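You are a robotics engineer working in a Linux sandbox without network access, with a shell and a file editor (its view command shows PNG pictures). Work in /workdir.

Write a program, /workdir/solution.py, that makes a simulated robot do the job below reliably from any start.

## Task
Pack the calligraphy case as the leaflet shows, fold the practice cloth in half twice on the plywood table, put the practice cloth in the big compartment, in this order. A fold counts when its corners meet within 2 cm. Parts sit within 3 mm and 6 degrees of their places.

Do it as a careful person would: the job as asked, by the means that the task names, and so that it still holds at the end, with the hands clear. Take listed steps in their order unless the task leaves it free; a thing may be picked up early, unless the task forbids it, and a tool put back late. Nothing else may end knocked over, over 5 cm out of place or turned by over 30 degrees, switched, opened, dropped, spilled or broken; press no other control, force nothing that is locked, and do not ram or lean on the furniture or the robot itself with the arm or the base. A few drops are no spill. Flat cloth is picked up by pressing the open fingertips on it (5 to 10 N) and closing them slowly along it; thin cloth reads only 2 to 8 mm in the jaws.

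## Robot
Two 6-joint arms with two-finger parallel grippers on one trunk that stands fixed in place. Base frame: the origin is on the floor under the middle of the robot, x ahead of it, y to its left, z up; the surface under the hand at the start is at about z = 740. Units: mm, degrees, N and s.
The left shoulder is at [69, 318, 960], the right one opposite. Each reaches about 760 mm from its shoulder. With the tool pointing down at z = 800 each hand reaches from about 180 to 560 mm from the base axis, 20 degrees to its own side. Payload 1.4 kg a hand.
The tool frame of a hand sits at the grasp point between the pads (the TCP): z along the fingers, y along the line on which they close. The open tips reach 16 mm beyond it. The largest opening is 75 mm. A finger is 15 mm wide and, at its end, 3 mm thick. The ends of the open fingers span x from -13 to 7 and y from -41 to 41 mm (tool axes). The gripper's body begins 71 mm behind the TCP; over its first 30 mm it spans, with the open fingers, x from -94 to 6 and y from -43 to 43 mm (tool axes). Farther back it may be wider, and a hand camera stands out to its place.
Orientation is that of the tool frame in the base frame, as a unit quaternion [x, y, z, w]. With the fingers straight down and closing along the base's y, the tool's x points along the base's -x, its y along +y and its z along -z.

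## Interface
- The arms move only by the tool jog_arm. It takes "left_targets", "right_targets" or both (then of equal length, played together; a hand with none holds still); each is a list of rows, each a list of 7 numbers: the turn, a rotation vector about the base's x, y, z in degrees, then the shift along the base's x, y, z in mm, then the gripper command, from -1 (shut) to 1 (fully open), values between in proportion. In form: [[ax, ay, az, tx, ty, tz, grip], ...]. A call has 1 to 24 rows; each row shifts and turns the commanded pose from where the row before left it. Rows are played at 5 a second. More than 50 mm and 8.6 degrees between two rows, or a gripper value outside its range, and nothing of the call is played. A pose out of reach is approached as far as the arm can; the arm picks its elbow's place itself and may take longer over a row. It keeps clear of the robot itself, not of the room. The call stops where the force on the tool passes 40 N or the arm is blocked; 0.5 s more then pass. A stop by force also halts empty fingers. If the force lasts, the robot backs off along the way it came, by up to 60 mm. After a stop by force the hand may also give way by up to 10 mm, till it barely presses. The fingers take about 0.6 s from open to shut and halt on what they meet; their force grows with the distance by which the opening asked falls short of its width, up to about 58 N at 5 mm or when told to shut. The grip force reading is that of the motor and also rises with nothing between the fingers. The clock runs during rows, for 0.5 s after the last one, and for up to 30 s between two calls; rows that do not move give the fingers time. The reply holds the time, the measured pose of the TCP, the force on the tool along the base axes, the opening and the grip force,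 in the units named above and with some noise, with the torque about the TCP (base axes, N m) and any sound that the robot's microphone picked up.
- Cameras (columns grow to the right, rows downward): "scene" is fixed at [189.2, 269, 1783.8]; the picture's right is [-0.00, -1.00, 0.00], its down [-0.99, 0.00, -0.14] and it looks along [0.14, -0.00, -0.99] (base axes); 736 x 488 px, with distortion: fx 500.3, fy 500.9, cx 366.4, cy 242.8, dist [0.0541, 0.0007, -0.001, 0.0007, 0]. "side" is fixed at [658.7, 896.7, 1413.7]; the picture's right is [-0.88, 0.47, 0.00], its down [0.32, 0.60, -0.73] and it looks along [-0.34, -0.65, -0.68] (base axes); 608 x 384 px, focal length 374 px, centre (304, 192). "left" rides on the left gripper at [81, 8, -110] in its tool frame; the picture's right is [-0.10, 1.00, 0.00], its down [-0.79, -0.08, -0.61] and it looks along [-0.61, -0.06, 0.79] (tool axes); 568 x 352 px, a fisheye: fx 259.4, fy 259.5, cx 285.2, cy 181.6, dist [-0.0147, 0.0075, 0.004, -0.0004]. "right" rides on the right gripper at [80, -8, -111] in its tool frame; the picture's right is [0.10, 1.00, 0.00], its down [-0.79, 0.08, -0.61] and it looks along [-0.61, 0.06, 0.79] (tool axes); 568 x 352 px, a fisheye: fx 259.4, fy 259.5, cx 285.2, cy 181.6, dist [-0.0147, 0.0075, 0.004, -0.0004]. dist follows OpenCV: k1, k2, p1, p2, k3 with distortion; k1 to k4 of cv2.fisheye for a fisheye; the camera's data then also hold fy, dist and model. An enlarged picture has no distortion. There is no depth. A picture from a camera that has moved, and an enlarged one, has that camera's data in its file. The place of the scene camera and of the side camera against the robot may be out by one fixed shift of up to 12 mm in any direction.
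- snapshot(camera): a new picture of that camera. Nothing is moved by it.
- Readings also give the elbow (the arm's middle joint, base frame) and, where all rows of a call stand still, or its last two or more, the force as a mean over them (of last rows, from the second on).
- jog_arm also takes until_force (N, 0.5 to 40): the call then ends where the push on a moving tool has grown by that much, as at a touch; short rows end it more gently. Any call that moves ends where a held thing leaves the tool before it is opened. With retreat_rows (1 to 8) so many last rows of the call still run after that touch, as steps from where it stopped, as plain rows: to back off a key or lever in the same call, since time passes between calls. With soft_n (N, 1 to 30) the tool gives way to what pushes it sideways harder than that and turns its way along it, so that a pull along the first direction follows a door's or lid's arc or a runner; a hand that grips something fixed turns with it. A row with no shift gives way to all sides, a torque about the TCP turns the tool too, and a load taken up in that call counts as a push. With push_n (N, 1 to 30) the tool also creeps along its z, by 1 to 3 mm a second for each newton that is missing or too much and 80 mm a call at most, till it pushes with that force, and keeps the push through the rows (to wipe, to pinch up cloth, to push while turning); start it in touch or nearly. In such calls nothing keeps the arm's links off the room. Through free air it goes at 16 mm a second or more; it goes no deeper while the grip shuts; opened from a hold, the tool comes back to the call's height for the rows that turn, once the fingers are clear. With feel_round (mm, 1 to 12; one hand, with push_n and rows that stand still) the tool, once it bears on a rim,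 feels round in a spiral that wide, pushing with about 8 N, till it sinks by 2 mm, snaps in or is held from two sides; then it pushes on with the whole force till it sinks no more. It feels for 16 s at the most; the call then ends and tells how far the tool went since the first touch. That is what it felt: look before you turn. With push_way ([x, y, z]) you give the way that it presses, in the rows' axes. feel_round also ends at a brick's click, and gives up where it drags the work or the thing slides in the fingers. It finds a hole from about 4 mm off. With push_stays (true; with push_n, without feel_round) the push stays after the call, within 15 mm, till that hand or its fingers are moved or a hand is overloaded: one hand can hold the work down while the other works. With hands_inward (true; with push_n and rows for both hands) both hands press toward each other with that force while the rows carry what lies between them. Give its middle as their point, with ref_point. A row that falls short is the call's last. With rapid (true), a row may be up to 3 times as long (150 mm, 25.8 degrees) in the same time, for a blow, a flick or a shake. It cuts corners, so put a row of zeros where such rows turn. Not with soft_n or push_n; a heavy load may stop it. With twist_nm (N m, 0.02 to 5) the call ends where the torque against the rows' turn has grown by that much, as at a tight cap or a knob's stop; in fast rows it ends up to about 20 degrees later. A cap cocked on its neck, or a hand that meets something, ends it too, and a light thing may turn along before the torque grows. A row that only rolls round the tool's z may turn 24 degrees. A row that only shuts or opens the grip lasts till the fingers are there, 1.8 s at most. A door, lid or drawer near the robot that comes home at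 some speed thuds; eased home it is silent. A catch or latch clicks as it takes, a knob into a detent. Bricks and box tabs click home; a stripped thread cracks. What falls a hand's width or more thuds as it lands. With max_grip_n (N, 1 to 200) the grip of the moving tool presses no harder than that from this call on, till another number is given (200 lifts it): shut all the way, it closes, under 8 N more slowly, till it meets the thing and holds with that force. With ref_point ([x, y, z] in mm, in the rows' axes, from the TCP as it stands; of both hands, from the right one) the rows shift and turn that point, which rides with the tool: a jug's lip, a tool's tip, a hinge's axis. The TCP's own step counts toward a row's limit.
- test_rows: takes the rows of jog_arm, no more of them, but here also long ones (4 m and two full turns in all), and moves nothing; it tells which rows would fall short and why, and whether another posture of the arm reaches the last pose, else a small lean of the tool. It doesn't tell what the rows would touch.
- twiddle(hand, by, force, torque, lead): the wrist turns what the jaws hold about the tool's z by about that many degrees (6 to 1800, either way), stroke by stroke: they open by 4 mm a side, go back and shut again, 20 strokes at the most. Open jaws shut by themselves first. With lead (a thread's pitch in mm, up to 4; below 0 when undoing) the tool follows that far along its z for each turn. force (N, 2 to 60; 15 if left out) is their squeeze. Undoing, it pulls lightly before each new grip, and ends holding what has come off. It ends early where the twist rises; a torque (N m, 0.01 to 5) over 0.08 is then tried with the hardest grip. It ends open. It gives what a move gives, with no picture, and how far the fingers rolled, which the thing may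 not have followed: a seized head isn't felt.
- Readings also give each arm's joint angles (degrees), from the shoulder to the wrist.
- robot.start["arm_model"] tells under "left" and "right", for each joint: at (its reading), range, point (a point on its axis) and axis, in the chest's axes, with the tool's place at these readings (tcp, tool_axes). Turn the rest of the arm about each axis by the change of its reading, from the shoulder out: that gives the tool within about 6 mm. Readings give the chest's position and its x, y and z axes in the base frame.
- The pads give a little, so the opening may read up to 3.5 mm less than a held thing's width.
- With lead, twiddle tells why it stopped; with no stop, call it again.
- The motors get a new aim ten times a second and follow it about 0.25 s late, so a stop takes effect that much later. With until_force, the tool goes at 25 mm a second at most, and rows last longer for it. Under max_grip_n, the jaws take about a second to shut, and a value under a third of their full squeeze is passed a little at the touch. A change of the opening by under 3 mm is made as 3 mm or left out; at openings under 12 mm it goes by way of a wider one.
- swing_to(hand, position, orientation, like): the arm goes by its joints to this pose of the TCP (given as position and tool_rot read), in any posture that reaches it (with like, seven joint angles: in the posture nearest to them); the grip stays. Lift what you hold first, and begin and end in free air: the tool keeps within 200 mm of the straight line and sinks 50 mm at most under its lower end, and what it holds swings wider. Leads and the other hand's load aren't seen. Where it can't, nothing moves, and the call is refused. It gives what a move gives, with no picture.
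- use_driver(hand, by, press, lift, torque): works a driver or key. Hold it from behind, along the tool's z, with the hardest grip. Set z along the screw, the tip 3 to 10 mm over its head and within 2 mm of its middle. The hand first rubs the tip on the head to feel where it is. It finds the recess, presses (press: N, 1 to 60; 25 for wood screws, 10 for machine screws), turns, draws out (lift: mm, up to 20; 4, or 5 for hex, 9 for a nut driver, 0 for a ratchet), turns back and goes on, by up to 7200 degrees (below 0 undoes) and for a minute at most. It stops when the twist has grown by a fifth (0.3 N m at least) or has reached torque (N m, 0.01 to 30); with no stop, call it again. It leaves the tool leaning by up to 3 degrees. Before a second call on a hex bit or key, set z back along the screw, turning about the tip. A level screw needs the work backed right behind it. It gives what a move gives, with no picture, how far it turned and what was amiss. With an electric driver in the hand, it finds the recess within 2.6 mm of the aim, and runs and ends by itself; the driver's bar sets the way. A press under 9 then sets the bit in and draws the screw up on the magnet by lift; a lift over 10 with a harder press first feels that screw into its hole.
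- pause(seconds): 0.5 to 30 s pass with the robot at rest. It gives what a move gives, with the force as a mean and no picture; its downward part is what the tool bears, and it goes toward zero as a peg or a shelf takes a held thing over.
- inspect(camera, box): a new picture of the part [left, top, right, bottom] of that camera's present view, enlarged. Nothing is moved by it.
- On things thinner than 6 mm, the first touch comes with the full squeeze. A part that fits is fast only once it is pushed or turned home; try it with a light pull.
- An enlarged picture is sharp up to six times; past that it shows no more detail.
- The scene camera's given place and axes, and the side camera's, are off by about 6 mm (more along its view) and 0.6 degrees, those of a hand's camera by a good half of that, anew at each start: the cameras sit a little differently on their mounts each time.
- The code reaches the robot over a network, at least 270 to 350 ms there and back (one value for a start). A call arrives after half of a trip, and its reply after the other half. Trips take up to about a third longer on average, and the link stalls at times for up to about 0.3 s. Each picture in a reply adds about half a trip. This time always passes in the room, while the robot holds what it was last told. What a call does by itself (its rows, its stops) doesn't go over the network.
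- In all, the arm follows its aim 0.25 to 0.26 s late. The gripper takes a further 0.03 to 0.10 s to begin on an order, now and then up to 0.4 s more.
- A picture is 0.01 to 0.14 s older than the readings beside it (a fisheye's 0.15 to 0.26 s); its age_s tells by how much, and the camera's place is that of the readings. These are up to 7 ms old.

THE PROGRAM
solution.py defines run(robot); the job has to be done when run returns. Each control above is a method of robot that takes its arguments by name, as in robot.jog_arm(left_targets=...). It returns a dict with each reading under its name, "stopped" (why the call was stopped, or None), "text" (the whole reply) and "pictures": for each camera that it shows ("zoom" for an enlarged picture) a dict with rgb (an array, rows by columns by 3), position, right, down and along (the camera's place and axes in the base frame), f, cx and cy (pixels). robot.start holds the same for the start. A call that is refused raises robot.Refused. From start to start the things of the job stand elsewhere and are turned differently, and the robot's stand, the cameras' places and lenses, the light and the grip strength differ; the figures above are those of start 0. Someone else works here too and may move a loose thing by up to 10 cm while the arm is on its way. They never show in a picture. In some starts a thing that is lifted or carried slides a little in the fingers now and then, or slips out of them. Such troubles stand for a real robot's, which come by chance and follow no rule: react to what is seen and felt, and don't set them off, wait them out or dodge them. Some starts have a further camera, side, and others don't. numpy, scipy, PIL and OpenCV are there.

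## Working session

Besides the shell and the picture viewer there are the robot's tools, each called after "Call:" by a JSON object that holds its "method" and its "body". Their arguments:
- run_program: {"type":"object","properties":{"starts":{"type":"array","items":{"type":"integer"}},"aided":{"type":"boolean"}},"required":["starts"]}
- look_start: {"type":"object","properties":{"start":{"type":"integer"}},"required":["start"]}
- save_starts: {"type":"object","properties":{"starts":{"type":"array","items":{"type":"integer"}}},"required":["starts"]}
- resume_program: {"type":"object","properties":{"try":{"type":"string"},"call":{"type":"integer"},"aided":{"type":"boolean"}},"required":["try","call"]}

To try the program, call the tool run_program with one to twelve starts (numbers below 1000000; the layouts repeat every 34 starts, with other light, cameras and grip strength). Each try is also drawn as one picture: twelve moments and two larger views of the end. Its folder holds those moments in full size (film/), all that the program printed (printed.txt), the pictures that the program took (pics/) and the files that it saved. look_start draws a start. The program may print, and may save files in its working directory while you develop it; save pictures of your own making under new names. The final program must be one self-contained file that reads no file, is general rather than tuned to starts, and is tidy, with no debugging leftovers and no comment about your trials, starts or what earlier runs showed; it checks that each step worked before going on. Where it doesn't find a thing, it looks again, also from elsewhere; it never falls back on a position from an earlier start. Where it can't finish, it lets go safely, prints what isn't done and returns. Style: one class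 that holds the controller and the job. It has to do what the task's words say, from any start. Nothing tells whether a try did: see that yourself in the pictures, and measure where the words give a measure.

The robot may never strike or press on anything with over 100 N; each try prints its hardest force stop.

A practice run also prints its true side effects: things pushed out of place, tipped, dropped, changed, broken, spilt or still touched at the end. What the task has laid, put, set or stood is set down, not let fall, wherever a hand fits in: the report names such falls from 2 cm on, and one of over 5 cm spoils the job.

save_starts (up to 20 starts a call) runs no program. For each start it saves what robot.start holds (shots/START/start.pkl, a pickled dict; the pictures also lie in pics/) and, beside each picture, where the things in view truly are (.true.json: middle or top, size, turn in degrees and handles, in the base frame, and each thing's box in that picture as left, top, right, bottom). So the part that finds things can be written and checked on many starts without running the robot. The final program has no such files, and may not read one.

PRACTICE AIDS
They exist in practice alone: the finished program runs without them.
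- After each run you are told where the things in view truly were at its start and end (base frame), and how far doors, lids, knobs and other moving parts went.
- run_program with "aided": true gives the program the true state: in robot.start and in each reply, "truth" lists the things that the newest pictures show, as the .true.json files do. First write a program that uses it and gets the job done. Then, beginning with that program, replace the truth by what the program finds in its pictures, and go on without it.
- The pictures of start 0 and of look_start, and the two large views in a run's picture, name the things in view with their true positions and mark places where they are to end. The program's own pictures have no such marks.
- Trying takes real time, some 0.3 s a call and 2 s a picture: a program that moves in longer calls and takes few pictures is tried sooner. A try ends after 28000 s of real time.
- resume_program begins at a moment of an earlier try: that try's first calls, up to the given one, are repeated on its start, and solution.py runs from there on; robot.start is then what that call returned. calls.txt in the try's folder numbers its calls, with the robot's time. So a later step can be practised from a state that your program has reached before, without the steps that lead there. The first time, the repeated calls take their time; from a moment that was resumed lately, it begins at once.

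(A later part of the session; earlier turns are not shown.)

```bash
cd /workdir; cat src/40_control.py src/50_find.py
```

```text
class Job:
    """The controller of the robot and the job that it does."""

    def __init__(self, robot):
        self.robot = robot
        self.random = np.random.default_rng(0)
        self.arms = {hand: self.new_arm(hand) for hand in SIDE}
        self.overhead = Record(pose=camera_pose(robot.start['pictures']['scene']))
        self.whites = {}
        self.case, self.board, self.rails, self.leaflet = (
            Record(shape=shape, pose=None) for shape in (CASE, BOARD, RAILS, LEAFLET))
        self.trunk = Record(shape=TRUNK, pose=np.eye(4))
        self.table = self.cloth = None
        self.parts = make_parts()

    # ---------------------------------------------------------------------------------------- arms

    def new_arm(self, hand):
        start = self.robot.start
        pose = self.read_pose(start, hand)
        mount = inverse(pose) @ camera_pose(start['pictures'][hand])
        return Record(command=pose, q=backward(hand, pose), slack=np.zeros(6), grip=1.0,
                      gap=start[hand + '_finger_gap'], errors=ERROR_MEAN.copy(),
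                      doubt=np.diag(ERROR_SPREAD ** 2), leads=LEADS.copy(), given_mount=mount,
                      mount=mount, held=None, hold=None, astray=False)

    @staticmethod
    def read_pose(reply, hand):
        T = shift(reply[hand + '_position'])
        T[:3, :3] = Rotation.from_quat(reply[hand + '_tool_rot']).as_matrix()
        return T

    def links(self, hand, errors=None):
        """The true angles of an arm's links."""
        arm = self.arms[hand]
        errors = arm.errors if errors is None else errors
        return arm.q + joint_errors(hand, arm.q, errors) + errors[LASH] * arm.slack

    def tool(self, hand):
        return true_pose(hand, self.links(hand), self.arms[hand].errors)

    def readings_for(self, hand, links):
        errors = self.arms[hand].errors
        return links - joint_errors(hand, links - joint_errors(hand, links, errors), errors)

    def reach_margin(self, hand, T):
        """Degrees left to the nearest joint limit at these tool poses; negative out of reach."""
        errors = self.arms[hand].errors
        q = true_links(hand, T, errors) - errors[OFFSET]
        return np.nan_to_num(np.minimum(q - JOINT_LOW, JOINT_HIGH - q).min(-1), nan=-90.0)

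    def note(self, reply):
        """Take over the readings of a reply. The local calibration fades with the way gone."""
        for hand, arm in self.arms.items():
            q = backward(hand, self.read_pose(reply, hand))
            gone = q - arm.q
            arm.q, arm.gap = q, reply[hand + '_finger_gap']
            kept = np.ones(36)
            kept[LOCAL] = np.exp(-norm(gone) / 50 - min(norm(gone), 1) / 12)
            arm.errors = arm.errors * kept
            arm.doubt = arm.doubt * np.outer(kept, kept) + np.diag((1 - kept ** 2) * ERROR_SPREAD ** 2)
        return reply

    def swing(self, hand, T):
        """Go through free air to a pose as it is read; this also fixes the commanded pose."""
        arm = self.arms[hand]
        before = arm.q
        try:
            self.note(self.robot.swing_to(hand=hand, position=origin(T).tolist(),
                                          orientation=Rotation.from_matrix(T[:3, :3]).as_quat().tolist()))
            arm.command, arm.astray = T, False
            arm.slack = np.clip(arm.slack + (arm.q - before) / 0.25, -1, 1)
        except self.robot.Refused:
            q = backward(hand, T)
            self.move({hand: true_pose(hand, q + joint_errors(hand, q, arm.errors), arm.errors)})
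            arm.astray = True

    @staticmethod
    def rows(start, poses, grip):
        before = np.concatenate([start[None], poses[:-1]])
        return np.c_[untwist(poses @ inverse(before))[:, :3], origin(poses) - origin(before),
                     np.broadcast_to(grip, len(poses))]

    def send(self, commands, grips=None, **options):
        """Play commanded poses, a row each, for one hand or both. False if they fell short.

        A stop makes the measured poses the commanded ones, for both arms.
        """
        rows = {hand: self.rows(self.arms[hand].command, poses, (grips or {}).get(hand, self.arms[hand].grip))
                for hand, poses in commands.items()}
        count = len(next(iter(commands.values())))
        for part in np.array_split(np.arange(count), -(-count // 24)):
            reply = self.note(self.robot.jog_arm(
                **{hand + '_targets': rows[hand][part].tolist() for hand in rows}, **options))
            short = 'out of reach' in reply['text']
            for hand, arm in self.arms.items():
                if hand in rows:
                    arm.command, arm.grip = commands[hand][part[-1]], float(rows[hand][part[-1], 6])
                    arm.astray |= short or 'push_n' in options
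                if reply['stopped'] or short and hand in rows:
                    arm.command = forward(hand, arm.q)
            if reply['stopped'] or short:
                return False
        return True

    def allowed(self, hand, *poses):
        """Whether the robot would let the tool go to these poses; it keeps well clear of its own body."""
        arm = self.arms[hand]
        aims = self.readings_for(hand, true_links(hand, shift((-5, 0, 0)) @ poses[::-1], arm.errors))
        if np.isnan(aims).any():
            return True
        poses = forward(hand, np.vstack([np.linspace(backward(hand, arm.command), aims[0], 7)[1:], aims[1:]]))
        reply = self.robot.test_rows(**{hand + '_targets': self.rows(arm.command, poses, arm.grip).tolist()})
        return "robot's body" not in reply['text']

    def move(self, paths, pace=30.0, grips=None, learn=False, press=0.0):
        """Take one hand or both through true tool poses, by at most pace mm a row.

        Each joint's command leads it by its friction and by what the load makes it sag, so that it
        arrives where it should. Slow moves through free air can teach the leads.
        """
        ways, counts = {}, 1
        for hand, path in paths.items():
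            way = true_links(hand, np.reshape(path, (-1, 4, 4)), self.arms[hand].errors)
            if self.reach_margin(hand, np.reshape(path, (-1, 4, 4))).min() < -2.5:
                raise RuntimeError(f'a pose is out of the {hand} arm\'s reach')
            ways[hand] = way = np.vstack([self.links(hand), way])
            poses = forward(hand, way)
            steps = untwist(inverse(poses[:-1]) @ poses[1:])
            need = np.max([norm(steps[:, 3:]), 5 * norm(steps[:, :3]),
                           4 * np.abs(np.diff(way, axis=0)).max(1)], 0)
            counts = np.maximum(counts, np.ceil(need / pace).astype(int))
        aims = {}
        for hand, way in ways.items():
            arm = self.arms[hand]
            links = np.vstack([np.linspace(a, b, n + 1)[1:] for a, b, n in zip(way, way[1:], counts)])
            sense, offsets = np.zeros(6), []
            for leg in np.diff(way, axis=0):
                sense = np.where(np.abs(leg) > 0.04, np.sign(leg), sense)
                arm.slack = np.where(sense == 0, arm.slack, sense)
                lead = (arm.leads[0] * (1 - sense) + arm.leads[1] * (1 + sense)) / 2
                offsets.append(lead - arm.errors[LASH] * arm.slack)
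            aim = self.readings_for(hand, links) + np.repeat(offsets, counts, 0)
            if arm.held:
                torque = arm.held.mass * 9.81 * levers(hand, links, origin(arm.hold)) / 1000
                aim += np.degrees(torque / STIFFNESS)
            aim -= np.degrees(press * levers(hand, links, 16 * UP) / 1000 / STIFFNESS)
            aim = np.clip(aim, JOINT_LOW + 0.3, JOINT_HIGH - 0.3)
            aims[hand] = np.vstack([backward(hand, arm.command), aim, aim[-1]])
        before = {hand: self.arms[hand].q for hand in ways}
        done = self.send(self.within_row_limits(aims), grips)
        for hand, way in ways.items() if done and learn else ():
            arm, leg, short = self.arms[hand], way[-1] - way[-2], way[-1] - self.links(hand)
            stuck = (np.abs(arm.q - before[hand]) < 0.04) & (short * leg > 0) & (np.abs(short) > 0.08)
            more = np.where(stuck, 0.22 * np.sign(short), 0.35 * np.clip(short, -0.6, 0.6))
            arm.leads = LEADS * np.clip((arm.leads + more * [leg < -0.3, leg > 0.3]) / LEADS, 0.4, 2.2)
        return done

    @staticmethod
    def within_row_limits(aims):
        """Commanded poses along joint angles, with every step that is too long for a row halved."""
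        while True:
            poses = {hand: forward(hand, q) for hand, q in aims.items()}
            steps = np.array([untwist(inverse(T[:-1]) @ T[1:]) for T in poses.values()])
            long = np.flatnonzero(((norm(steps[..., :3]) > 8.4) | (norm(steps[..., 3:]) > 49)).any(0))
            if not len(long):
                return {hand: T[1:] for hand, T in poses.items()}
            aims = {hand: np.insert(q, long + 1, (q[long] + q[long + 1]) / 2, 0)
                    for hand, q in aims.items()}

    def set_gap(self, hand, gap, rows=1, **options):
        """Open or shut the fingers to a gap, over so many rows, with the arm at rest."""
        arm = self.arms[hand]
        grips = np.linspace(arm.grip, np.clip(gap / 37.5 - 1, -1, 1), rows + 1)[1:]
        return self.send({hand: np.repeat(arm.command[None], rows, 0)}, {hand: grips}, **options)

    def bodies(self, but=None):
        """The things whose places are known."""
        things = [self.case, self.board, self.rails, *self.parts]
        return [thing for thing in things if thing.pose is not None and thing is not but]

    def obstacles(self, but=None):
        return widened(height_field([*self.bodies(but), self.leaflet, self.trunk]), 2)

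    def raised(self, hand, T, height):
        """The pose that much higher, and tilted or drawn inward where the arm needs that."""
        bearing = turn(Z, heading(origin(T) - shoulder(hand)))
        lean, inward = grid(np.arange(-30, 61, 2), (0, 0.3, 0.6))
        poses = (shift(origin(T)) @ bearing @ shift(height * np.c_[-inward, 0 * lean, 1 + 0 * lean])
                 @ turn(Y, -lean) @ inverse(bearing) @ shift(-origin(T)) @ T)
        cost = np.abs(lean) + 60 * inward - 100 * np.minimum(self.reach_margin(hand, poses), 2.5)
        return poses[cost.argmin()]

    def route(self, hand, T):
        """The lowest and straightest way to a pose that keeps the hand and its load clear.

        A long way also clears the tallest part, wherever someone may have put that.
        """
        arm, here = self.arms[hand], self.tool(hand)
        field = np.maximum(self.obstacles(arm.held), TABLE + 68 * (norm(origin(T - here)[:2]) > 60))
        points = hand_points(arm.gap, 75 - arm.gap)[0]
        if arm.held:
            points = np.vstack([points, apply(arm.hold, arm.held.skin[:300])])
        best = (-np.inf, None)
        for rise, inward in sorted(zip(*grid(np.arange(0, 200, 10), (0, 50, 100, 150))), key=sum):
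            level = min(here[2, 3], T[2, 3]) + rise
            path = [self.raised(hand, E, level - E[2, 3]) if level > E[2, 3] else E for E in (here, T)]
            if inward:
                middle = true_pose(hand, true_links(hand, np.array(path), arm.errors).mean(0), arm.errors)
                path.insert(1, shift(inward * unit((shoulder(hand) - origin(middle)) * (1, 1, 0))) @ middle)
            if self.reach_margin(hand, np.array(path)).min() > -2:
                links = true_links(hand, np.array(path), arm.errors)
                way = np.linspace(links[:-1], links[1:], 24).reshape(-1, 6)
                room = headroom(field, apply(true_pose(hand, way, arm.errors), points)).min()
                if room > best[0] + 3 or room > 16:
                    best = room, path
                if room > 16:
                    break
        return [*(best[1] or []), T]

    def travel(self, hand, T, gap=None):
        """Go to a pose through free air. If the command has gone astray, fix it on arrival."""
        arm = self.arms[hand]
        grips = None if gap is None else {hand: min(gap / 37.5 - 1, 1)}
        done = self.move({hand: self.route(hand, T)}, 24 if arm.held else 36, grips)
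        if done and (arm.astray or norm(origin(self.tool(hand) - T)) > 9):
            self.swing(hand, forward(hand, arm.q))
        return done

    def park(self, hand, bearing=PARKED[0]):
        """Take an arm out of the way, to its own side."""
        q = np.r_[SIDE[hand] * bearing, PARKED[1:]]
        arm = self.arms[hand]
        if np.abs(arm.q - q)[1:4].max() > 8 or SIDE[hand] * arm.q[0] < bearing - 8:
            self.travel(hand, true_pose(hand, q, arm.errors))

    # ------------------------------------------------------------------------------------- cameras

    def white(self, camera, picture):
        if camera not in self.whites:
            self.whites[camera] = white_point(picture['rgb'])
        return self.whites[camera]

    def scene_view(self, centre=None, width=None):
        """A picture from above: all of it, or enlarged so that it spans width mm about a point."""
        if centre is None:
            picture = self.robot.snapshot(camera='scene')['pictures']['scene']
            return make_view(picture, self.overhead, white=self.white('scene', picture))
        lens = self.robot.start['pictures']['scene']
        size = np.array(lens['rgb'].shape[1::-1], float)
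        seen = apply(inverse(self.overhead.pose), centre)
        box = size * np.clip(width * lens['f'] / seen[2] / size[0], 1 / 6, 1)
        corner = np.clip(pixels(lens, seen) - box / 2, 0, size - box)
        reply = self.robot.inspect(camera='scene', box=np.r_[corner, corner + box].astype(int).tolist())
        picture = reply['pictures']['zoom']
        given = inverse(camera_pose(lens)) @ camera_pose(picture)
        return make_view(picture, self.overhead, given, self.whites['scene'])

    def hand_view(self, hand):
        """A picture from a hand at rest, on a carrier that stands for the tool."""
        arm = self.arms[hand]
        for _ in range(4):
            picture = self.robot.snapshot(camera=hand)['pictures'][hand]
            pose = camera_pose(picture) @ inverse(arm.given_mount)
            crept = norm(origin(pose) - origin(forward(hand, arm.q)))
            arm.q = backward(hand, pose)
            if crept < 1.0:
                break
        return make_view(picture, Record(pose=self.tool(hand)), arm.mount, self.white(hand, picture),
                         [gripper_blocker(arm.gap)])

    def tool_doubt(self, hand):
        """How the tool's pose varies with the arm's errors, and the covariance that results."""
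        arm = self.arms[hand]
        back = inverse(self.tool(hand))
        varied = [true_pose(hand, self.links(hand, e), e) for e in arm.errors + 0.01 * np.eye(36)]
        slope = untwist(back @ np.array(varied)).T / 0.01
        return slope, slope @ arm.doubt @ slope.T + np.diag([0.02] * 3 + [0.05] * 3) ** 2

    def localise(self, hand, view, landmarks, others=()):
        """Find the tool's pose from the landmarks in its picture and calibrate the arm with it."""
        arm, tool = self.arms[hand], view.carrier
        slope, doubt = self.tool_doubt(hand)
        expected, best = tool.pose, None
        spread = np.sqrt(np.diag(doubt))
        blur = view.picture['f'] * (np.radians(spread[:3].max()) + spread[3:].max() / 250)
        span = float(np.clip(2 * blur, 4, 30))
        for attempt in range(16 if span > 10 else 4):
            scatter = self.random.multivariate_normal(np.zeros(6), doubt) * min(attempt, 2) * 0.6
            tool.pose = expected @ twist(scatter)
            if span > 10 or attempt:
                u, v = np.degrees(best_slide(view, landmarks, max(span, 10), others) / view.picture['f'])
                tool.pose = tool.pose @ view.mount @ twist([v, -u, 0, 0, 0, 0]) @ inverse(view.mount)
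            reaches = [r for r in (10, 7, 5) if r < span or attempt] + [4, 3, 2]
            fit = align([view], landmarks, [unknown(tool, doubt, expected)], reaches, others, 6)
            fit.met, fit.pose = fit.share @ fit.count / max(fit.count.sum(), 1), tool.pose
            if best is None or fit.met > best.met:
                best = fit
            if best.met > 0.75:
                break
        found = best.met > 0.6 and best.count.sum() > 40
        if found:
            gain = arm.doubt @ slope.T
            weight = best.information @ np.linalg.inv(np.eye(6) + doubt @ best.information)
            arm.errors = arm.errors + gain @ np.linalg.solve(doubt, untwist(inverse(expected) @ best.pose))
            left = arm.doubt - gain @ weight @ gain.T
            arm.doubt = (left + left.T) / 2
        tool.pose = self.tool(hand)
        return found

    def find_mount(self, hand, picture):
        """Fit the camera's place on the hand to the outline of the fingers."""
        arm = self.arms[hand]
        fingers = Record(shape=finger_outline(arm.gap), pose=np.eye(4))
        camera = Record(pose=None)
        view, best = make_view(picture, camera), (0, arm.mount)
        for depth in (0, 3, -3):
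            camera.pose = arm.given_mount @ lift(depth)
            slide = best_slide(view, [fingers], 16, spacing=3) * 115 / picture['f']
            camera.pose = camera.pose @ shift([*-slide, 0])
            prior = unknown(camera, [0.3] * 3 + [3] * 3, arm.given_mount)
            fit = align([view], [fingers], [prior], [6, 4, 3, 2, 2], spacing=2)
            best = max(best, (fit.share[0], camera.pose), key=lambda pair: pair[0])
        arm.mount = best[1]
        return best[0]

    # --------------------------------------------------------------------------- case, board, arms

    def find_furniture(self):
        """Locate the case and the board; their known sizes also set the scene camera right."""
        flat = [1e-3, 1e-3, 3, 20, 20, 1e-3]
        given = self.overhead.pose
        for _ in range(3):
            whole = self.scene_view()
            self.case.pose = find_slab(whole, 240, 366, 24, lambda rgb: tints(rgb)[..., 0])
            self.board.pose = find_slab(whole, 330, 240, BOARD_TOP, lambda rgb: tints(rgb) @ (-1, 1, 0))
            bodies = [self.case, self.board]
            unknowns = [unknown(body, flat) for body in bodies]
            unknowns.append(unknown(self.overhead, [0.5, 0.5, 0.4, 4, 4, 8], given))
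            align([whole], bodies, unknowns, [4, 3, 2, 2], spacing=3)
            views = [self.scene_view(origin(body.pose), 600) for body in bodies]
            fit = align(views, bodies, unknowns, [4, 3, 2, 2], spacing=3)
            if fit.share.min() > 0.55:
                self.rails.pose = self.board.pose
                self.leaflet.pose = find_leaflet(whole, self.case)
                self.table = find_table(whole, bodies)
                return whole
        raise RuntimeError('the case or the parts board was not found')

    def landmarks(self):
        return [self.case, self.board]

    def gaze(self, hand, target, height, swivel=0.0, tilt=10.0):
        """A tool pose at a height over the table, with the camera looking toward the target."""
        yaw = heading(target - shoulder(hand))
        for back in range(0, 400, 20):
            place = apply(turn(Z, yaw), (-back, 0, 0)) + (*target[:2], TABLE + height)
            T = hand_pose(place, yaw + swivel, tilt)
            if self.reach_margin(hand, T) > 4:
                break
        return T

    def calibrate(self, hand):
        """Show the case to an arm's camera from several poses, then the board to the left one."""
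        side, case, board = SIDE[hand], self.case.pose, self.board.pose
        stops = [(apply(case, (-40, 60 * side, 0)), 190, 0, 10),
                 (apply(case, (-60, 40 + 90 * side, 0)), 140, 40 * side, 25),
                 (apply(case, (-30, 70 + 130 * side, 0)), 130, -30 * side, 0)]
        if hand == 'left':
            stops += [(apply(board, (-30, -60, 0)), 190, 0, 10), (apply(board, (0, 0, 0)), 160, 40, 25)]
        found = 0
        for number, stop in enumerate(stops):
            self.swing(hand, self.gaze(hand, *stop))
            self.note(self.robot.pause(seconds=1.0))
            view = self.hand_view(hand)
            if not number:
                self.find_mount(hand, view.picture)
                view.mount = self.arms[hand].mount
            found += self.localise(hand, view, self.landmarks(), self.bodies())
        if found < 2:
            raise RuntimeError(f'the {hand} camera does not recognise the case')


    def prepare(self):
        for hand in SIDE:
            self.swing(hand, forward(hand, PARKED * [SIDE[hand], 1, 1, 1, 1, 1]))
        self.survey()
        for hand in ('right', 'left'):
            self.calibrate(hand)
            self.park(hand, 20)
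        for part in self.parts:
            if part.pose is None:
                self.seek(part)

    # ------------------------------------------------------------------------------- finding parts

    def look(self, hand):
        """A picture from a hand, set right by the case and the board, and whether those were seen."""
        arm, view = self.arms[hand], self.hand_view(hand)
        if arm.held:
            arm.held.pose = self.tool(hand) @ arm.hold
        view.placed = self.localise(hand, view, self.landmarks(), self.bodies())
        if arm.held:
            arm.held.pose = self.tool(hand) @ arm.hold
        return view

    def search(self, part, view, enlarge, best=Record(merit=0.65, pose=None)):
        """Seek a part all over the table in a picture, to better a fit; without any it has no pose."""
        others = self.bodies(part)
        field, blanked = height_field(others), [*others, self.leaflet]
        ranked = sorted((guesses(part, view, spot, part.radius, 3, field, blanked)[0]
                         for spot in colour_spots(part, view, self.table, blanked)),
                        key=lambda guess: -guess.score)
        tried = []
        for guess in ranked:
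            spot = origin(guess.pose)
            if guess.score > 0.15 and best.merit < 1 and all(norm(spot - old) > 15 for old in tried):
                tried.append(spot)
                close = self.scene_view(spot, 240 + 1.5 * part.radius) if enlarge else view
                best = best_of([best, recognise(part, close, spot, 12, field, others)])
        part.pose = best.pose

    def survey(self):
        """Find the furniture and the loose parts from above."""
        for hand in SIDE:
            if self.table is not None:
                self.park(hand)
        before = self.case.pose
        whole = self.find_furniture()
        loose = [part for part in self.parts
                 if not part.packed and all(part is not arm.held for arm in self.arms.values())]
        for part in self.parts:
            if part.packed:
                part.pose = self.case.pose @ inverse(before) @ part.pose
        for part in loose:
            part.pose = None
        for part in loose:
            self.search(part, whole, True)

    def seek(self, part):
        """Look for a lost part from above, then through the hands' cameras."""
        self.survey()
        spots = [('left', self.board, (0, 0, 0)), ('right', self.case, (0, -60, 0)),
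                 ('left', self.board, (0, -260, 0)), ('right', self.case, (0, 180, 0)),
                 ('left', self.board, (-120, 100, 0)), ('left', self.board, (160, 60, 0))]
        for hand, body, spot in spots:
            if part.pose is None:
                self.take_turn(hand)
                self.travel(hand, self.gaze(hand, apply(body.pose, spot), 170, tilt=-5), 75)
                self.search(part, self.look(hand), False)
        if part.pose is None:
            raise RuntimeError(f'the {part.name} was not found')

    def inspect_part(self, hand, part, sure=0.6):
        """Measure a resting part from close by. It is left without a pose if no fit is that sure."""
        view, others = self.look(hand), self.bodies(part)
        fit = recognise(part, view, origin(part.pose), 15, height_field(others), others, part.pose)
        if fit.merit < 0.9:
            self.search(part, view, False, Record(merit=max(0.85, fit.merit + 0.2),
                                                  pose=fit.pose if fit.merit > sure else None))
```

```bash
cd /workdir; cat src/60_parts.py; cat dev/sol_full.py dev/full_.py
```

```text
    # -------------------------------------------------------------------------------- planning moves

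    def seats(self, part):
        """Every pose in which the part would be packed."""
        base = self.case.pose if part.base is None else squared(part.base.pose, UP)
        packed = [other for other in self.parts if other.packed and other.name == part.name]
        spins = turn(Z, np.arange(0, 360, 360 / (part.symmetry or 12)))
        return np.array([base @ seat @ spin for seat in part.seats for spin in spins
                         if all(norm(origin(base @ seat) - origin(o.pose)) > 20
                                for o in packed if o is not part)])

    def misfit(self, part, pose):
        """The seat nearest to a pose, how far the pose is beside it at most, and how far above."""
        seats = self.seats(part)
        if not part.symmetry:
            seats = seats[:1] @ turn(Z, heading((inverse(seats[0]) @ pose)[:3, 0]))
        points = part.shape.points[part.shape.points[:, 2] < 12 - part.height / 2 + 0.1]
        off = apply(pose, points) - apply(seats, points)
        k = norm(off).max(1).argmin()
        return Record(seat=seats[k], beside=norm(off[k, :, :2]).max(), above=off[k, :, 2].max())

    def stops(self, part, field):
        """Free, level places where the part can be set down on its way, and what each costs."""
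        floors = [(self.case.pose @ shift(COMPARTMENT + (x, y, 0)), 0)
                  for x in (-65, 0, 65) for y in (-35, 0, 40)]
        if len(part.stances) > 1:
            floors += [(self.board.pose @ shift((x, y, BOARD_TOP)), 5)
                       for x, y in ((-110, -60), (-20, -60), (70, -60), (110, 40))]
        poses, costs = [], []
        for floor, cost in floors:
            for number, stance in enumerate(part.stances):
                depth = apply(stance, part.shape.points)[:, 2].min()
                for yaw in range(0, 360, 30):
                    poses.append(floor @ turn(Z, yaw) @ lift(-depth) @ stance)
                    costs.append(cost + 5 * number)
        poses = np.array(poses)
        free = headroom(widened(field, 8), apply(poses, part.skin[::3])).min(1) > -1
        return poses[free], np.array(costs, float)[free]

    def strain(self, hand, T, spans, field):
        """What it costs to open or close the fingers at tool poses; infinite where it cannot be."""
        tilt = angle_between(T[..., :3, 2], -UP)
        spans = np.broadcast_to(np.ceil(spans), tilt.shape)
        margin, room, cramped = np.full((3, *tilt.shape), -1.0)
        near = (tilt < 66) & (spans < 67)
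        margin[near] = np.minimum(self.reach_margin(hand, T[near]),
                                  self.reach_margin(hand, lift(14) @ T[near]))
        for span in np.unique(spans[margin > 2]):
            points, keep_off = hand_points(span, 10)
            chosen = np.argwhere((margin > 2) & (spans == span))
            for chunk in np.array_split(chosen, 1 + len(chosen) // 2000):
                index = tuple(chunk.T)
                placed = apply(T[index], points)
                room[index] = (headroom(field, placed) - keep_off).min(1)
                cramped[index] = np.maximum(0, 195 - placed[..., 0].min(1))
        cost = 0.1 + (tilt / 12) ** 2 + np.maximum(0, 10 - margin) + 2 * np.maximum(0, 2 - room)
        return np.where(room > 0, cost + cramped / 2, np.inf)

    def ways_askew(self, part, hand, onward, field):
        """A few ways to take a part that no square grasp suits, with their costs."""
        ways = []
        for grasp, cost in zip(part.grasps, onward):
            T = part.pose @ grasp.pose
            if np.isfinite(cost) and T[2, 2] < -0.5 and abs(T[2, 1]) < 0.5:
                poses, costs = askew(part, grasp)
                costs = costs + cost + self.strain(hand, poses, grasp.width, field)
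                ways += [(c, pose, grasp) for c, pose in zip(costs, poses) if np.isfinite(c)]
        found = []
        for cost, pose, grasp in sorted(ways, key=lambda way: way[0]):
            entry = straddled(part, grasp, pose)
            if entry and np.isfinite(self.strain(hand, part.pose @ entry.pose[None], entry.span, field)):
                found.append(Record(cost=cost, hand=hand, grasp=grasp, entry=entry))
            if len(found) == 30:
                break
        return found

    def plan(self, part):
        """The first grasp on the cheapest way to the part's seat, by way of stops; None without one."""
        part.pose, field = in_stance(part), self.obstacles(part)
        stops, tolls = self.stops(part, field)
        seats = lift(part.drop) @ self.seats(part)
        poses = np.concatenate([stops, seats, part.pose[None]])
        holds, spans, prices = (np.array([getattr(grasp, key) for grasp in part.grasps])
                                for key in ('pose', 'span', 'cost'))
        strains = {hand: self.strain(hand, poses[:, None] @ holds, spans, field) + prices
                   for hand in SIDE}
        strains['left'][len(stops):-1] = np.inf
        strains['right'][len(stops):-1] *= np.where(prices < 10, 4, np.inf)
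        to_go = np.r_[np.full(len(stops), np.inf), np.zeros(len(seats))]
        for _ in range(4):
            onward = {hand: (strain[:-1] + to_go[:, None]).min(0) for hand, strain in strains.items()}
            totals = np.array([strains[hand] + onward[hand] for hand in SIDE])
            to_go[:len(stops)] = totals[:, :len(stops)].min((0, 2)) + tolls + 25
        ways = [Record(cost=cost, hand=hand, grasp=grasp, entry=grasp)
                for hand, costs in zip(SIDE, totals[:, -1])
                for grasp, cost in zip(part.grasps, costs) if np.isfinite(cost)]
        if len(ways) < 3:
            for hand in SIDE:
                ways += self.ways_askew(part, hand, onward[hand] + prices + 10, field)
        for way in sorted(ways, key=lambda way: way.cost + 12 * part.missed.count((way.hand, id(way.grasp))))[:25]:
            T = part.pose @ way.entry.pose
            if self.allowed(way.hand, T, self.approach(way.hand, part, T)):
                return Record(**vars(way), source=part.pose, to_go=to_go, stops=len(stops),
                              places=inverse(self.case.pose) @ poses[:-1])
        return None

    def destination(self, part, plan):
        """The best place for the part as the hand now holds it, and whether that is its seat."""
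        places, field = self.case.pose @ plan.places, self.obstacles(part)
        for hold, slack in ((inverse(self.arms[plan.hand].hold), 2.5), (plan.grasp.pose, 0)):
            costs = self.strain(plan.hand, lift(slack) @ places @ hold, plan.grasp.width, field)
            costs[plan.stops:] *= np.inf if plan.hand == 'left' or plan.grasp.cost >= 10 else 4
            costs += np.minimum(plan.to_go, 1000)
            for k in np.argsort(costs)[:np.isfinite(costs).sum()]:
                if self.allowed(plan.hand, places[k] @ hold):
                    return places[k], k >= plan.stops
        return plan.source, False

    def drags(self, part):
        """Shifts along the table that would bring a part to a freer place, the best first."""
        field, ground = self.obstacles(part), height_field([*self.bodies(part), self.leaflet, self.trunk])
        feet = apply(part.pose, part.skin) * (1, 1, 0)
        feet[:, 2] = 1 + min(-headroom(ground, feet).min(), TABLE + BOARD_TOP)
        holds, spans = (np.array([getattr(grasp, key) for grasp in part.grasps]) for key in ('pose', 'span'))
        found = []
        for length, bearing in zip(*grid((45, 70, 95), range(0, 360, 20))):
            step = apply(turn(Z, bearing), (length, 0, 0))
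            if headroom(ground, feet + np.linspace(0.2, 1, 9)[:, None, None] * step).min() > 0:
                goal = settled(part, shift(step) @ squared(part.pose, UP), field)
                cost = min(self.strain(hand, goal @ holds, spans + 6, field).min() for hand in SIDE)
                found.append((min(cost, 99) + length / 30 + norm(origin(goal - self.board.pose)) / 15, step))
        return [step for _, step in sorted(found, key=lambda pair: pair[0])]

    def plan_rake(self, part):
        """A hand and the tool poses with which its shut fingertips drag the part to a freer place."""
        field, (points, keep_off) = self.obstacles(part), hand_points(0)
        level = squared(part.pose, UP)
        height = apply(level, part.shape.points)[:, 2].max() - level[2, 3]
        top = origin(part.pose) + (height - 3 * part.hollow) * UP
        bearing, tilt, spin = grid(range(0, 360, 20), range(0, 56, 6), range(0, 360, 30))
        tools = turn(Z, bearing) @ turn(Y, -tilt) @ turn(Z, spin) @ DOWN @ lift(-16)
        for step in self.drags(part)[:12]:
            ways, options = shift(top + np.outer((0, 0.5, 1), step))[:, None] @ tools, []
            room = (headroom(field, apply(ways, points)) - keep_off).min((0, 2))
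            for hand in SIDE:
                margin = np.minimum(self.reach_margin(hand, ways).min(0), self.reach_margin(hand, lift(15) @ ways[0]))
                cost = (tilt / 12) ** 2 + np.maximum(0, 8 - margin) + np.maximum(0, 8 - room)
                cost += np.maximum(0, 195 - apply(ways[0], points)[..., 0].min(1)) / 2
                options += [(cost[k], hand, ways[:, k]) for k in np.flatnonzero((margin > 2) & (room > 2))]
            for _, hand, way in sorted(options, key=lambda option: option[0])[:30:3]:
                if self.allowed(hand, *way[::-1]):
                    return hand, way
        raise RuntimeError(f'no hand can reach the {part.name} where it lies')

    def opening(self, T, width, field):
        """The widest gap, of a few, with which the fingers fit round the part at this tool pose."""
        for extra in (24, 18, 14):
            points, keep_off = hand_points(width, extra + 2)
            if width + extra <= 75 and (headroom(field, apply(lift(1.5) @ T, points)) > keep_off).all():
                return width + extra
        return min(width + 10, 75)

    # -------------------------------------------------------------------------------- handling parts

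    def take_turn(self, hand):
        self.park('left' if hand == 'right' else 'right', 20)

    def approach(self, hand, part, T):
        """The pose above a grasp from which the fingers go down round the part."""
        above = shift(headroom_needed(part, T) * unit(UP - T[2, 1] * T[:3, 1])) @ T
        return above if self.reach_margin(hand, above) > 1 else lift(14) @ T

    def run_up(self, hand, T, above):
        """A pose about at one above another, from which every joint has some way to go."""
        errors = self.arms[hand].errors
        links, start = true_links(hand, np.array([T, above]), errors)
        way = np.nan_to_num(start - links)
        way = np.where(way < 0, -1, 1) * np.maximum(np.abs(way), (0.6, 0.6, 0.6, 0.8, 0.8, 1.0))
        return true_pose(hand, links + way, errors)

    def measure_hold(self, hand, view, resting=False):
        """Fit the pose of the held part in the hand. False if it is not seen there.

        A brush's pitch hardly shows, and does not count: it pivots level as it is laid down.
        A paperweight on end shows only its end, which tells nothing.
        """
        arm = self.arms[hand]
        part, tool = arm.held, self.tool(hand)
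        others, expected, fits = self.bodies(part), tool @ arm.hold, []
        if part.shape.polished and abs(expected[2, 0]) > 0.7:
            return True
        pitches, loose = (0,) if part.drop or part.shape.polished else (0, 12, -12), 0.02 if part.drop else 1
        for spread, slips in ((0.5, [(0, 0)]), (4, grid(pitches, (0, 1)))):
            for pitch, slide in np.reshape(slips, (2, -1)).T:
                part.pose = tool @ turn(Y, pitch) @ arm.hold
                doubt = doubt_about(part.pose, tool, [0.7, 3 * spread * loose, 0.7, spread, 0.4, spread])
                if resting:
                    floor = doubt_about(part.pose, shift(origin(part.pose)), [99, 99, 99, 99, 99, 0.4])
                    spreads = [1, (2 + spread) * loose, 1.5, 1 + spread, 0.6, 1 + spread]
                    doubt = doubt_about(part.pose, tool, spreads)
                    doubt = np.linalg.inv(np.linalg.inv(doubt) + np.linalg.inv(floor))
                if slide:
                    steps = project(view, origin(part.pose) + np.array([tool[:3, 0], 0 * UP]))
                    way = steps[0] - steps[1]
                    slid = best_slide(view, [part], 24, others, 4) @ way / (way @ way)
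                    part.pose = shift(slid * tool[:3, 0]) @ part.pose
                reaches = [9, 6, 4, 3, 2] if spread > 1 else [5, 3, 2]
                fit = align([view], [part], [unknown(part, doubt, expected)], reaches, others, 3)
                fits.append(Record(edges=fit.share[0] - 0.06 * len(fits[:1]), pose=part.pose))
            if fits[0].edges > 0.8:
                break
        best = max(fits, key=lambda fit: fit.edges)
        part.pose = best.pose if best.edges > 0.4 else expected
        arm.hold = inverse(tool) @ part.pose
        return best.edges > 0.4

    def holds(self, hand, width):
        return width - 5 < self.arms[hand].gap < width + 4

    def pick(self, part, plan):
        """Take up a part. False if it was not as planned, and the hand is empty."""
        hand, grasp, entry = plan.hand, plan.grasp, plan.entry
        arm, field = self.arms[hand], self.obstacles(part)
        self.take_turn(hand)
        if not self.travel(hand, self.raised(hand, part.pose @ entry.pose, HOVER), max(entry.span + 14, 45)):
            part.missed.append((hand, id(grasp)))
            return False
        self.inspect_part(hand, part)
        if part.pose is None:
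            return False
        part.pose = nearest_twin(part, plan.source)
        T, change = part.pose @ entry.pose, untwist(inverse(plan.source) @ part.pose)
        if (norm(change[:3]) > 12 or norm(change[3:]) > 10
                or np.isinf(self.strain(hand, lift(0.7) @ T[None], entry.span, field))):
            return False
        gap, above = self.opening(T, entry.span, field), self.approach(hand, part, T)
        for _ in range(3):
            self.move({hand: [self.run_up(hand, above, lift(10) @ above), above]}, 6,
                      {hand: gap / 37.5 - 1}, learn=True)
            if norm(origin(self.tool(hand) - above)[:2]) < (gap - entry.span) / 6:
                break
        self.move({hand: T}, 6)
        if self.tool(hand)[2, 3] > T[2, 3] + 1.2:
            self.move({hand: T}, 6)
        if norm(origin(self.tool(hand) - T)) < 5:
            self.set_gap(hand, grasp.width - 1, 3 if entry is grasp else 8)
            self.set_gap(hand, 0, 2)
        rolled = part.shape.polished and (arm.gap > 16.6) != (grasp.width > 17)
        if rolled or not self.holds(hand, grasp.width):
            if self.holds(hand, grasp.width):
                part.pose = part.pose @ turn(X, 90)
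            else:
                part.missed.append((hand, id(grasp)))
            self.release(hand, gap)
            self.inspect_part(hand, part, 0.8)
            return False
        hold = inverse(self.tool(hand)) @ part.pose
        hold = squared(hold, np.array([0.0, 1, 0]), hold[:3, :3] @ grasp.pose[:3, 1])
        arm.held, arm.hold = part, shift((0, -apply(hold, origin(grasp.pose))[1], 0)) @ hold
        self.measure_hold(hand, self.look(hand), resting=entry is grasp)
        return True

    def release(self, hand, gap):
        """Open the fingers to a gap and lift the hand clear."""
        arm = self.arms[hand]
        if arm.held:
            arm.held.pose = self.tool(hand) @ arm.hold
        arm.grip, arm.held = max(arm.grip, (arm.gap - 4) / 37.5 - 1), None
        arm.leads = (arm.leads + LEADS) / 2
        self.set_gap(hand, gap, 4)
        here = self.tool(hand)
        self.move({hand: [self.raised(hand, here, height) for height in (12, HOVER + 10)]}, 10)

    def set_down(self, hand, T):
        """Lower the held part onto a floor, with the tool at this pose."""
        for _ in range(2):
            if not self.move({hand: [self.run_up(hand, lift(7) @ T, lift(17) @ T), lift(7) @ T]}, 7, learn=True):
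                return
            if norm(origin(self.tool(hand) - T) - 7 * UP) < 3:
                break
        for depth in (1.5, 3, 5):
            if not self.move({hand: lift(-depth) @ T}, 3) or self.tool(hand)[2, 3] < T[2, 3] + 1:
                return

    def aim(self, hand, part, seat):
        """The turns of shoulder and wrist that put the held part on its pocket's rim, centred.

        Also gives how many mm a degree of each joint moves the part.
        """
        arm = self.arms[hand]
        links = self.links(hand) + np.vstack([np.zeros(6), 0.1 * np.eye(6)])
        poses = inverse(seat) @ true_pose(hand, links, arm.errors) @ arm.hold
        foot = part.height / 2 * UP
        miss = np.c_[apply(poses, -foot) + foot - part.depth * UP,
                     part.radius * poses[:, 1, 0] if part.symmetry else links[:, 5] - links[0, 5]]
        slope, turns, used = (miss[1:] - miss[0]) / 0.1, np.zeros(6), [1, 3, 4, 5]
        turns[used] = np.linalg.solve(slope[used].T, -miss[0])
        return turns, norm(slope)

    def insert(self, hand, part):
        """Line the held part up over its seat and lower it in. False if it did not go in.

        The joints stick and slip, so the fewer move, the better the aim: the wrist alone lines
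        the part up, and the shoulder alone takes it past the rim.
        """
        arm, shoulder_only = self.arms[hand], np.eye(6)[1]
        for _ in range(5):
            seat = self.misfit(part, part.pose).seat
            T = lift(part.depth) @ seat @ inverse(arm.hold)
            if self.reach_margin(hand, T) < 1:
                return False
            links = true_links(hand, T, arm.errors)
            per_mm = shoulder_only * np.degrees(1 / levers(hand, links, origin(arm.hold))[1])
            T = true_pose(hand, links + 6.5 * per_mm, arm.errors)
            path = [self.run_up(hand, T, lift(10) @ T), T]
            for nudge in range(9):
                if not self.move({hand: path}, 5, learn=True):
                    return False
                view = self.look(hand)
                if not view.placed or not self.measure_hold(hand, view):
                    return False
                turns, reach = self.aim(hand, part, seat)
                wrong = np.abs(turns) * reach > (0.8 if part.drop else 0.4) + 0.04 * nudge
                lost = abs(turns[1] / per_mm[1] + 6.5) > 6
                wrong[1] = False
                if lost or not wrong.any():
                    break
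                end = self.links(hand) + turns * wrong
                start = end - np.sign(turns) * wrong * np.maximum(np.abs(turns), 0.6)
                path = true_pose(hand, np.array([start, end]), arm.errors)
            if lost or np.abs(turns * reach)[3:].max() > 1.6:
                continue
            past_rim = true_pose(hand, self.links(hand) + turns * shoulder_only - 2.5 * per_mm, arm.errors)
            if not self.move({hand: [past_rim, lift(part.drop - 2) @ seat @ inverse(arm.hold)]}, 3):
                return False
            self.measure_hold(hand, self.look(hand))
            fit = self.misfit(part, part.pose)
            if fit.above < part.drop + 2.5 and fit.beside < 2.4:
                return True
        return False

    def carry(self, part, plan):
        """Bring the held part to its seat or to a stop on the way, and let go of it there."""
        hand, arm, width = plan.hand, self.arms[plan.hand], plan.grasp.width
        self.move({hand: [self.raised(hand, self.tool(hand), height) for height in (8, HOVER)]}, 8)
        for _ in range(4):
            if not self.holds(hand, width):
                break
            place, final = self.destination(part, plan)
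            hover = self.raised(hand, place @ inverse(arm.hold), HOVER - 10 + final * part.depth)
            if not self.travel(hand, hover):
                continue
            view = self.look(hand)
            if not view.placed:
                self.survey()
                continue
            self.measure_hold(hand, view)
            if self.reach_margin(hand, place @ inverse(arm.hold)) < 1:
                continue
            if not final:
                self.set_down(hand, place @ inverse(arm.hold))
            elif not self.insert(hand, part):
                plan.to_go[plan.stops:] += 40
                self.move({hand: self.raised(hand, self.tool(hand), 20)}, 8)
                continue
            if self.holds(hand, width):
                self.release(hand, self.opening(self.tool(hand), width, self.obstacles(part)))
                part.pose = self.misfit(part, part.pose).seat if final else part.pose
                self.inspect_part(hand, part)
                return
        if self.holds(hand, width):
            raise RuntimeError(f'the {part.name} could not be set down')
        self.release(hand, 75)
        part.pose = None

    def rake(self, part):
        """Drag a part that is hard to take to a freer place, the shut fingertips in it or pressed on it."""
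        hand, way = self.plan_rake(part)
        self.take_turn(hand)
        self.travel(hand, self.raised(hand, way[0], HOVER), 0)
        before = origin(part.pose)
        self.inspect_part(hand, part)
        if part.pose is None or norm(origin(part.pose) - before) > 10:
            return
        way = shift(origin(part.pose) - before) @ way
        self.move({hand: [lift(15) @ way[0], lift(8) @ way[0]]}, 8)
        self.move({hand: way[0]}, 3, press=0 if part.hollow else 7)
        self.move({hand: way[1:]}, 8, press=0 if part.hollow else 7)
        self.move({hand: [self.raised(hand, self.tool(hand), height) for height in (18, HOVER + 15)]}, 8)
        part.pose, part.missed = shift(origin(way[-1] - way[0])) @ part.pose, []
        self.inspect_part(hand, part)

    def pack(self, part):
        for _ in range(16):
            if part.pose is None:
                self.seek(part)
            fit = self.misfit(part, part.pose)
            part.packed = fit.beside < 2.8 and fit.above < min(3.5, 0.55 * part.depth)
            if part.packed:
                return
            plan = self.plan(part)
            if plan is None or len(part.missed) > 2:
                self.rake(part)
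            elif self.pick(part, plan):
                part.missed = []
                self.carry(part, plan)
        raise RuntimeError(f'the {part.name} would not go into its place')
import sys; sys.path.insert(0,'/workdir/dev')
from full_ import *
"""dev only: the whole job, traced; works aided or not"""
from cl import *
import rig
BUDGET=1000
_get=Recorder.__getattr__
def limited(s,name):
    if STATE.n>BUDGET: raise KeyboardInterrupt('budget')
    return _get(s,name)
Recorder.__getattr__=limited
class Traced(Job):
    shots=0; tag=''
    def hand_view(s,hand):
        v=Job.hand_view(s,hand); STATE.view=v; return v
    def pack(s,part):
        checkpoint(s,'p%d'%[p is part for p in s.parts].index(True)); Job.pack(s,part)
        if part is s.parts[-1]: checkpoint(s,'packed')
    def scene_view(s,*a):
        v=Job.scene_view(s,*a); STATE.scene=v; return v
    def find_cloth(s,*a,**k):
        c=Job.find_cloth(s,*a,**k); cv2.imwrite(f'x{s.shots:02d}_cloth.png',STATE.scene.picture['rgb'][:,:,::-1]); s.shots+=1
        t=[x for x in (STATE.truth or []) if x['name']=='practice cloth']; txt=''
        if t: C=np.array(t[0]['own_corners']); txt=c_((C[[0,2,1]]-C[3])[:,:2])+f' spread {norm(C[:,None]-C).max():.0f}'
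        log('## cloth size',c_(c.size),'at',c_(origin(c.frame)[:2]),'%.0f'%heading(c.frame[:3,0]),txt); return c
after(Job,'pinch',lambda r,s,plan:log('## pinch',r,said(),[s.arms[h].gap for h in SIDE]))
after(Job,'scoop',lambda r,s,plan:log('## scoop',r))
def run(robot):
    j=STATE.job=Traced(Recorder(robot))
    try: j.do()
    except BaseException as e: log(traceback.format_exc()); print('CRASH',repr(e)[:200],'at call',STATE.n)
    log('## end')
```

```bash
cd /workdir; ls runs | tail -60 | tr '\n' ' '; echo; cat dev/cl.py; cat dev/lab26.py; cat dev/lg.sh
```

```text
043_start139 043_start173 043_start207 043_start241 043_start3 043_start37 043_start71 044_start3 044_start47 044_start51 044_start61 044_start65 044_start7 044_start8 044_start9 045_start129 045_start130 045_start3 045_start41 045_start42 045_start81 045_start85 045_start9 046_start111 046_start149 046_start187 046_start231 046_start266 046_start3 046_start41 046_start76 047_start105 047_start119 047_start17 047_start3 047_start37 047_start43 047_start71 047_start77 048_start0 048_start13 048_start15 048_start16 048_start21 048_start26 048_start3 048_start31 048_start33 048_start8 049_start149 049_start3 049_start31 049_start51 049_start65 049_start75 049_start76 049_start77 049_start95 049_start96 050_start51 
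"""cloth lab harness"""
from trace_ import *
import re
def start_number(): return int(re.search(r'start(\d+)',os.getcwd()).group(1))
def c_(a): return str(np.round(a).astype(int).tolist()).replace(' ','')
def angles(plan,k):
    out=[]
    for h in SIDE:
        G=plan.frames[k]@plan.grips[h][k]; R=turn(Z,-heading(plan.frames[k][:3,0]))@G; z=R[:3,2]
        out+=[np.degrees(np.arcsin(-z[1]*SIDE[h])),np.degrees(np.arctan2(z[0],-z[2]))]
    return c_(out)
def about(plan): E=plan.frames[-1]; return f'c{plan.cost:.0f} end{c_(origin(E)[:2])}/{heading(E[:3,0]):.0f} sp{c_([-np.sign(plan.grips[h][0][1,0]) for h in SIDE])} {angles(plan,0)}{angles(plan,-5)}{angles(plan,-1)}'
class CL(Job):
    shots=0; tag='f1'; E=np.eye(4)
    def setup(s):
        for hand in SIDE: s.swing(hand, forward(hand, PARKED * [SIDE[hand], 1, 1, 1, 1, 1]))
        s.find_furniture(); T=s.robot.start['truth']; c=s.true('calligraphy case',T)
        s.tw=s.case.pose@inverse(shift([*c['centre'][:2],740])) if c else s.case.pose@inverse(shift([*(np.array(s.true('big compartment')['top'][:2])-(0,95)),740]))
        for h in ('right','left'): s.calibrate(h); s.park(h,20)
        from world import world
        for p,q in zip(s.parts,world(T,s.tw).parts): p.pose=q.pose
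    def true(s,name,t=None):
        x=[x for x in (t or STATE.truth) if x['name']==name]; return x[0] if x else None
    def corners(s):
        s.robot.snapshot(camera='scene'); return apply(s.tw,s.true('practice cloth')['own_corners'])
    def diff(s,C=None):
        C=s.corners() if C is None else C
        Q=apply(inverse(shift(origin(s.E))@turn(Z,heading(s.E[:3,0]))),C)[:,:2]
        return c_([Q[0]-Q[3],Q[1]-Q[2]]) if s.tag=='f1' else c_(Q[[0,2,1]]-Q[3])+f' spread {norm(C[:,None]-C).max():.0f}'
    def shot(s,tag,centre=None,width=480,cam='scene'):
        p=s.scene_view(centre,width).picture if cam=='scene' else s.robot.snapshot(camera=cam)['pictures'][cam]
        cv2.imwrite(f'x{s.shots:02d}_{tag}.png',p['rgb'][:,:,::-1]); s.shots+=1
    def shots2(s,tag):
        for h in SIDE: s.shot(s.tag+tag+'_'+h,cam=h)
    def hand_view(s,hand):
        v=Job.hand_view(s,hand); STATE.view=v; return v
    def gaps(s): return [s.arms[h].gap for h in SIDE]
def keepview(tag):
    j=STATE.job; cv2.imwrite(f'x{j.shots:02d}_{j.tag}{tag}.png',STATE.view.picture['rgb'][:,:,::-1]); j.shots+=1
def po(r,view,frame,lines,*a): STATE.meas.append(f'x{r.offset:.1f}'+(f'g{r.gather:.0f}' if a else '')+f'({r.score:.2f})'); keepview('row' if a else 'aim')
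after(M,'print_offset',po); STATE.meas=[]

def said():
    m=' '.join(STATE.meas); STATE.meas=[]; return m
def guard(robot,work,cls=CL):
    j=cls(Recorder(robot)); STATE.job=j
    try: work(j)
    except Exception as e: log(traceback.format_exc()); print('FAILED',repr(e)[:100])
from cl import *
FLIPS={'A':((46,10),12,0),'R':((46,10),12,1),'L':((28,10),12,0),'F':((62,10),40,0),'G':((46,10),40,0)}
class L26(CL):
    def rel(s,S): return apply(inverse(S),s.corners())
    def flip_way(s,S,shape): return s.solo('left',turning_over(S,*shape),s.keep_out(),[90],(0,0)).path
    def pinches(s,variants):
        for k in range(8):
            c=s.find_cloth(); plan=s.plan_folds(c); s.keep=k>=len(variants)-1; s.force,s.stop_gap=variants[k%len(variants)]
            ok=s.pinch(plan); m=said().split()[-2:]
            log('##',f'P {s.force}/{s.stop_gap}',c_(c.size),c_(origin(c.frame)[:2]),' '.join(x.split('(')[0] for x in m),ok)
            if ok: return plan
            s.smooth(plan.frames[0])
    def lay(s,plan):
        s.E=plan.spine
        s.move({hand: path[2:-7] for hand, path in plan.paths.items()}, 18); s.note(s.robot.pause(seconds=1.5))
        s.move({hand: path[-7:] for hand, path in plan.paths.items()}, 8); s.let_go(['right']); s.park('right',30)
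    def flips(s,plan,names):
        S=plan.spine; home=plan.paths['left'][-1]
        for n in names:
            shape,pace,back=FLIPS[n]; way=s.flip_way(S,shape); A=s.rel(S)
            if back: s.move({'left':way[:8]+way[6:5:-1]},pace); s.move({'left':way[7:-1]},pace)
            else: s.move({'left':way[:-1]},pace)
            s.move({'left':way[-1]},5); C=s.rel(S); s.shot(n,origin(S)+(90,-20,0),400)
            log('##',n,'pre',c_(A[[0,3],:2]),c_(A[1,:2]-A[2,:2]),'post',c_((C[[0,3,1]]-C[2])[:,:2]),'spread %.0f'%norm(C[:,None]-C).max())
            way=s.flip_way(S,(46,10)); s.move({'left':way[-2::-1]+[lift(4)@shift((-6,14,0))@home]},12); s.move({'left':home},6)
def work(j):
    j.setup(); n=start_number(); k=n//34+n%34
    V=[(10,21),(5,21),(10,26),(5,26)]; plan=j.pinches(V[k%4:]+V[:k%4]); j.lay(plan)
    F='ARLFG'; j.flips(plan,F[k%5:]+F[:k%5])
def run(robot): guard(robot,work,L26)
#!/bin/bash
for d in $(ls -d /workdir/runs/$1_start* | sort -t t -k3 -n); do echo "== ${d##*start}"; grep '##' $d/log.txt | sed 's/^[^#]*## //' | grep -v "${2:-^steep \[\|^f1 pinch\|^f1 hang}" | sed 's/np.int64//g' | cut -c1-150; done
```

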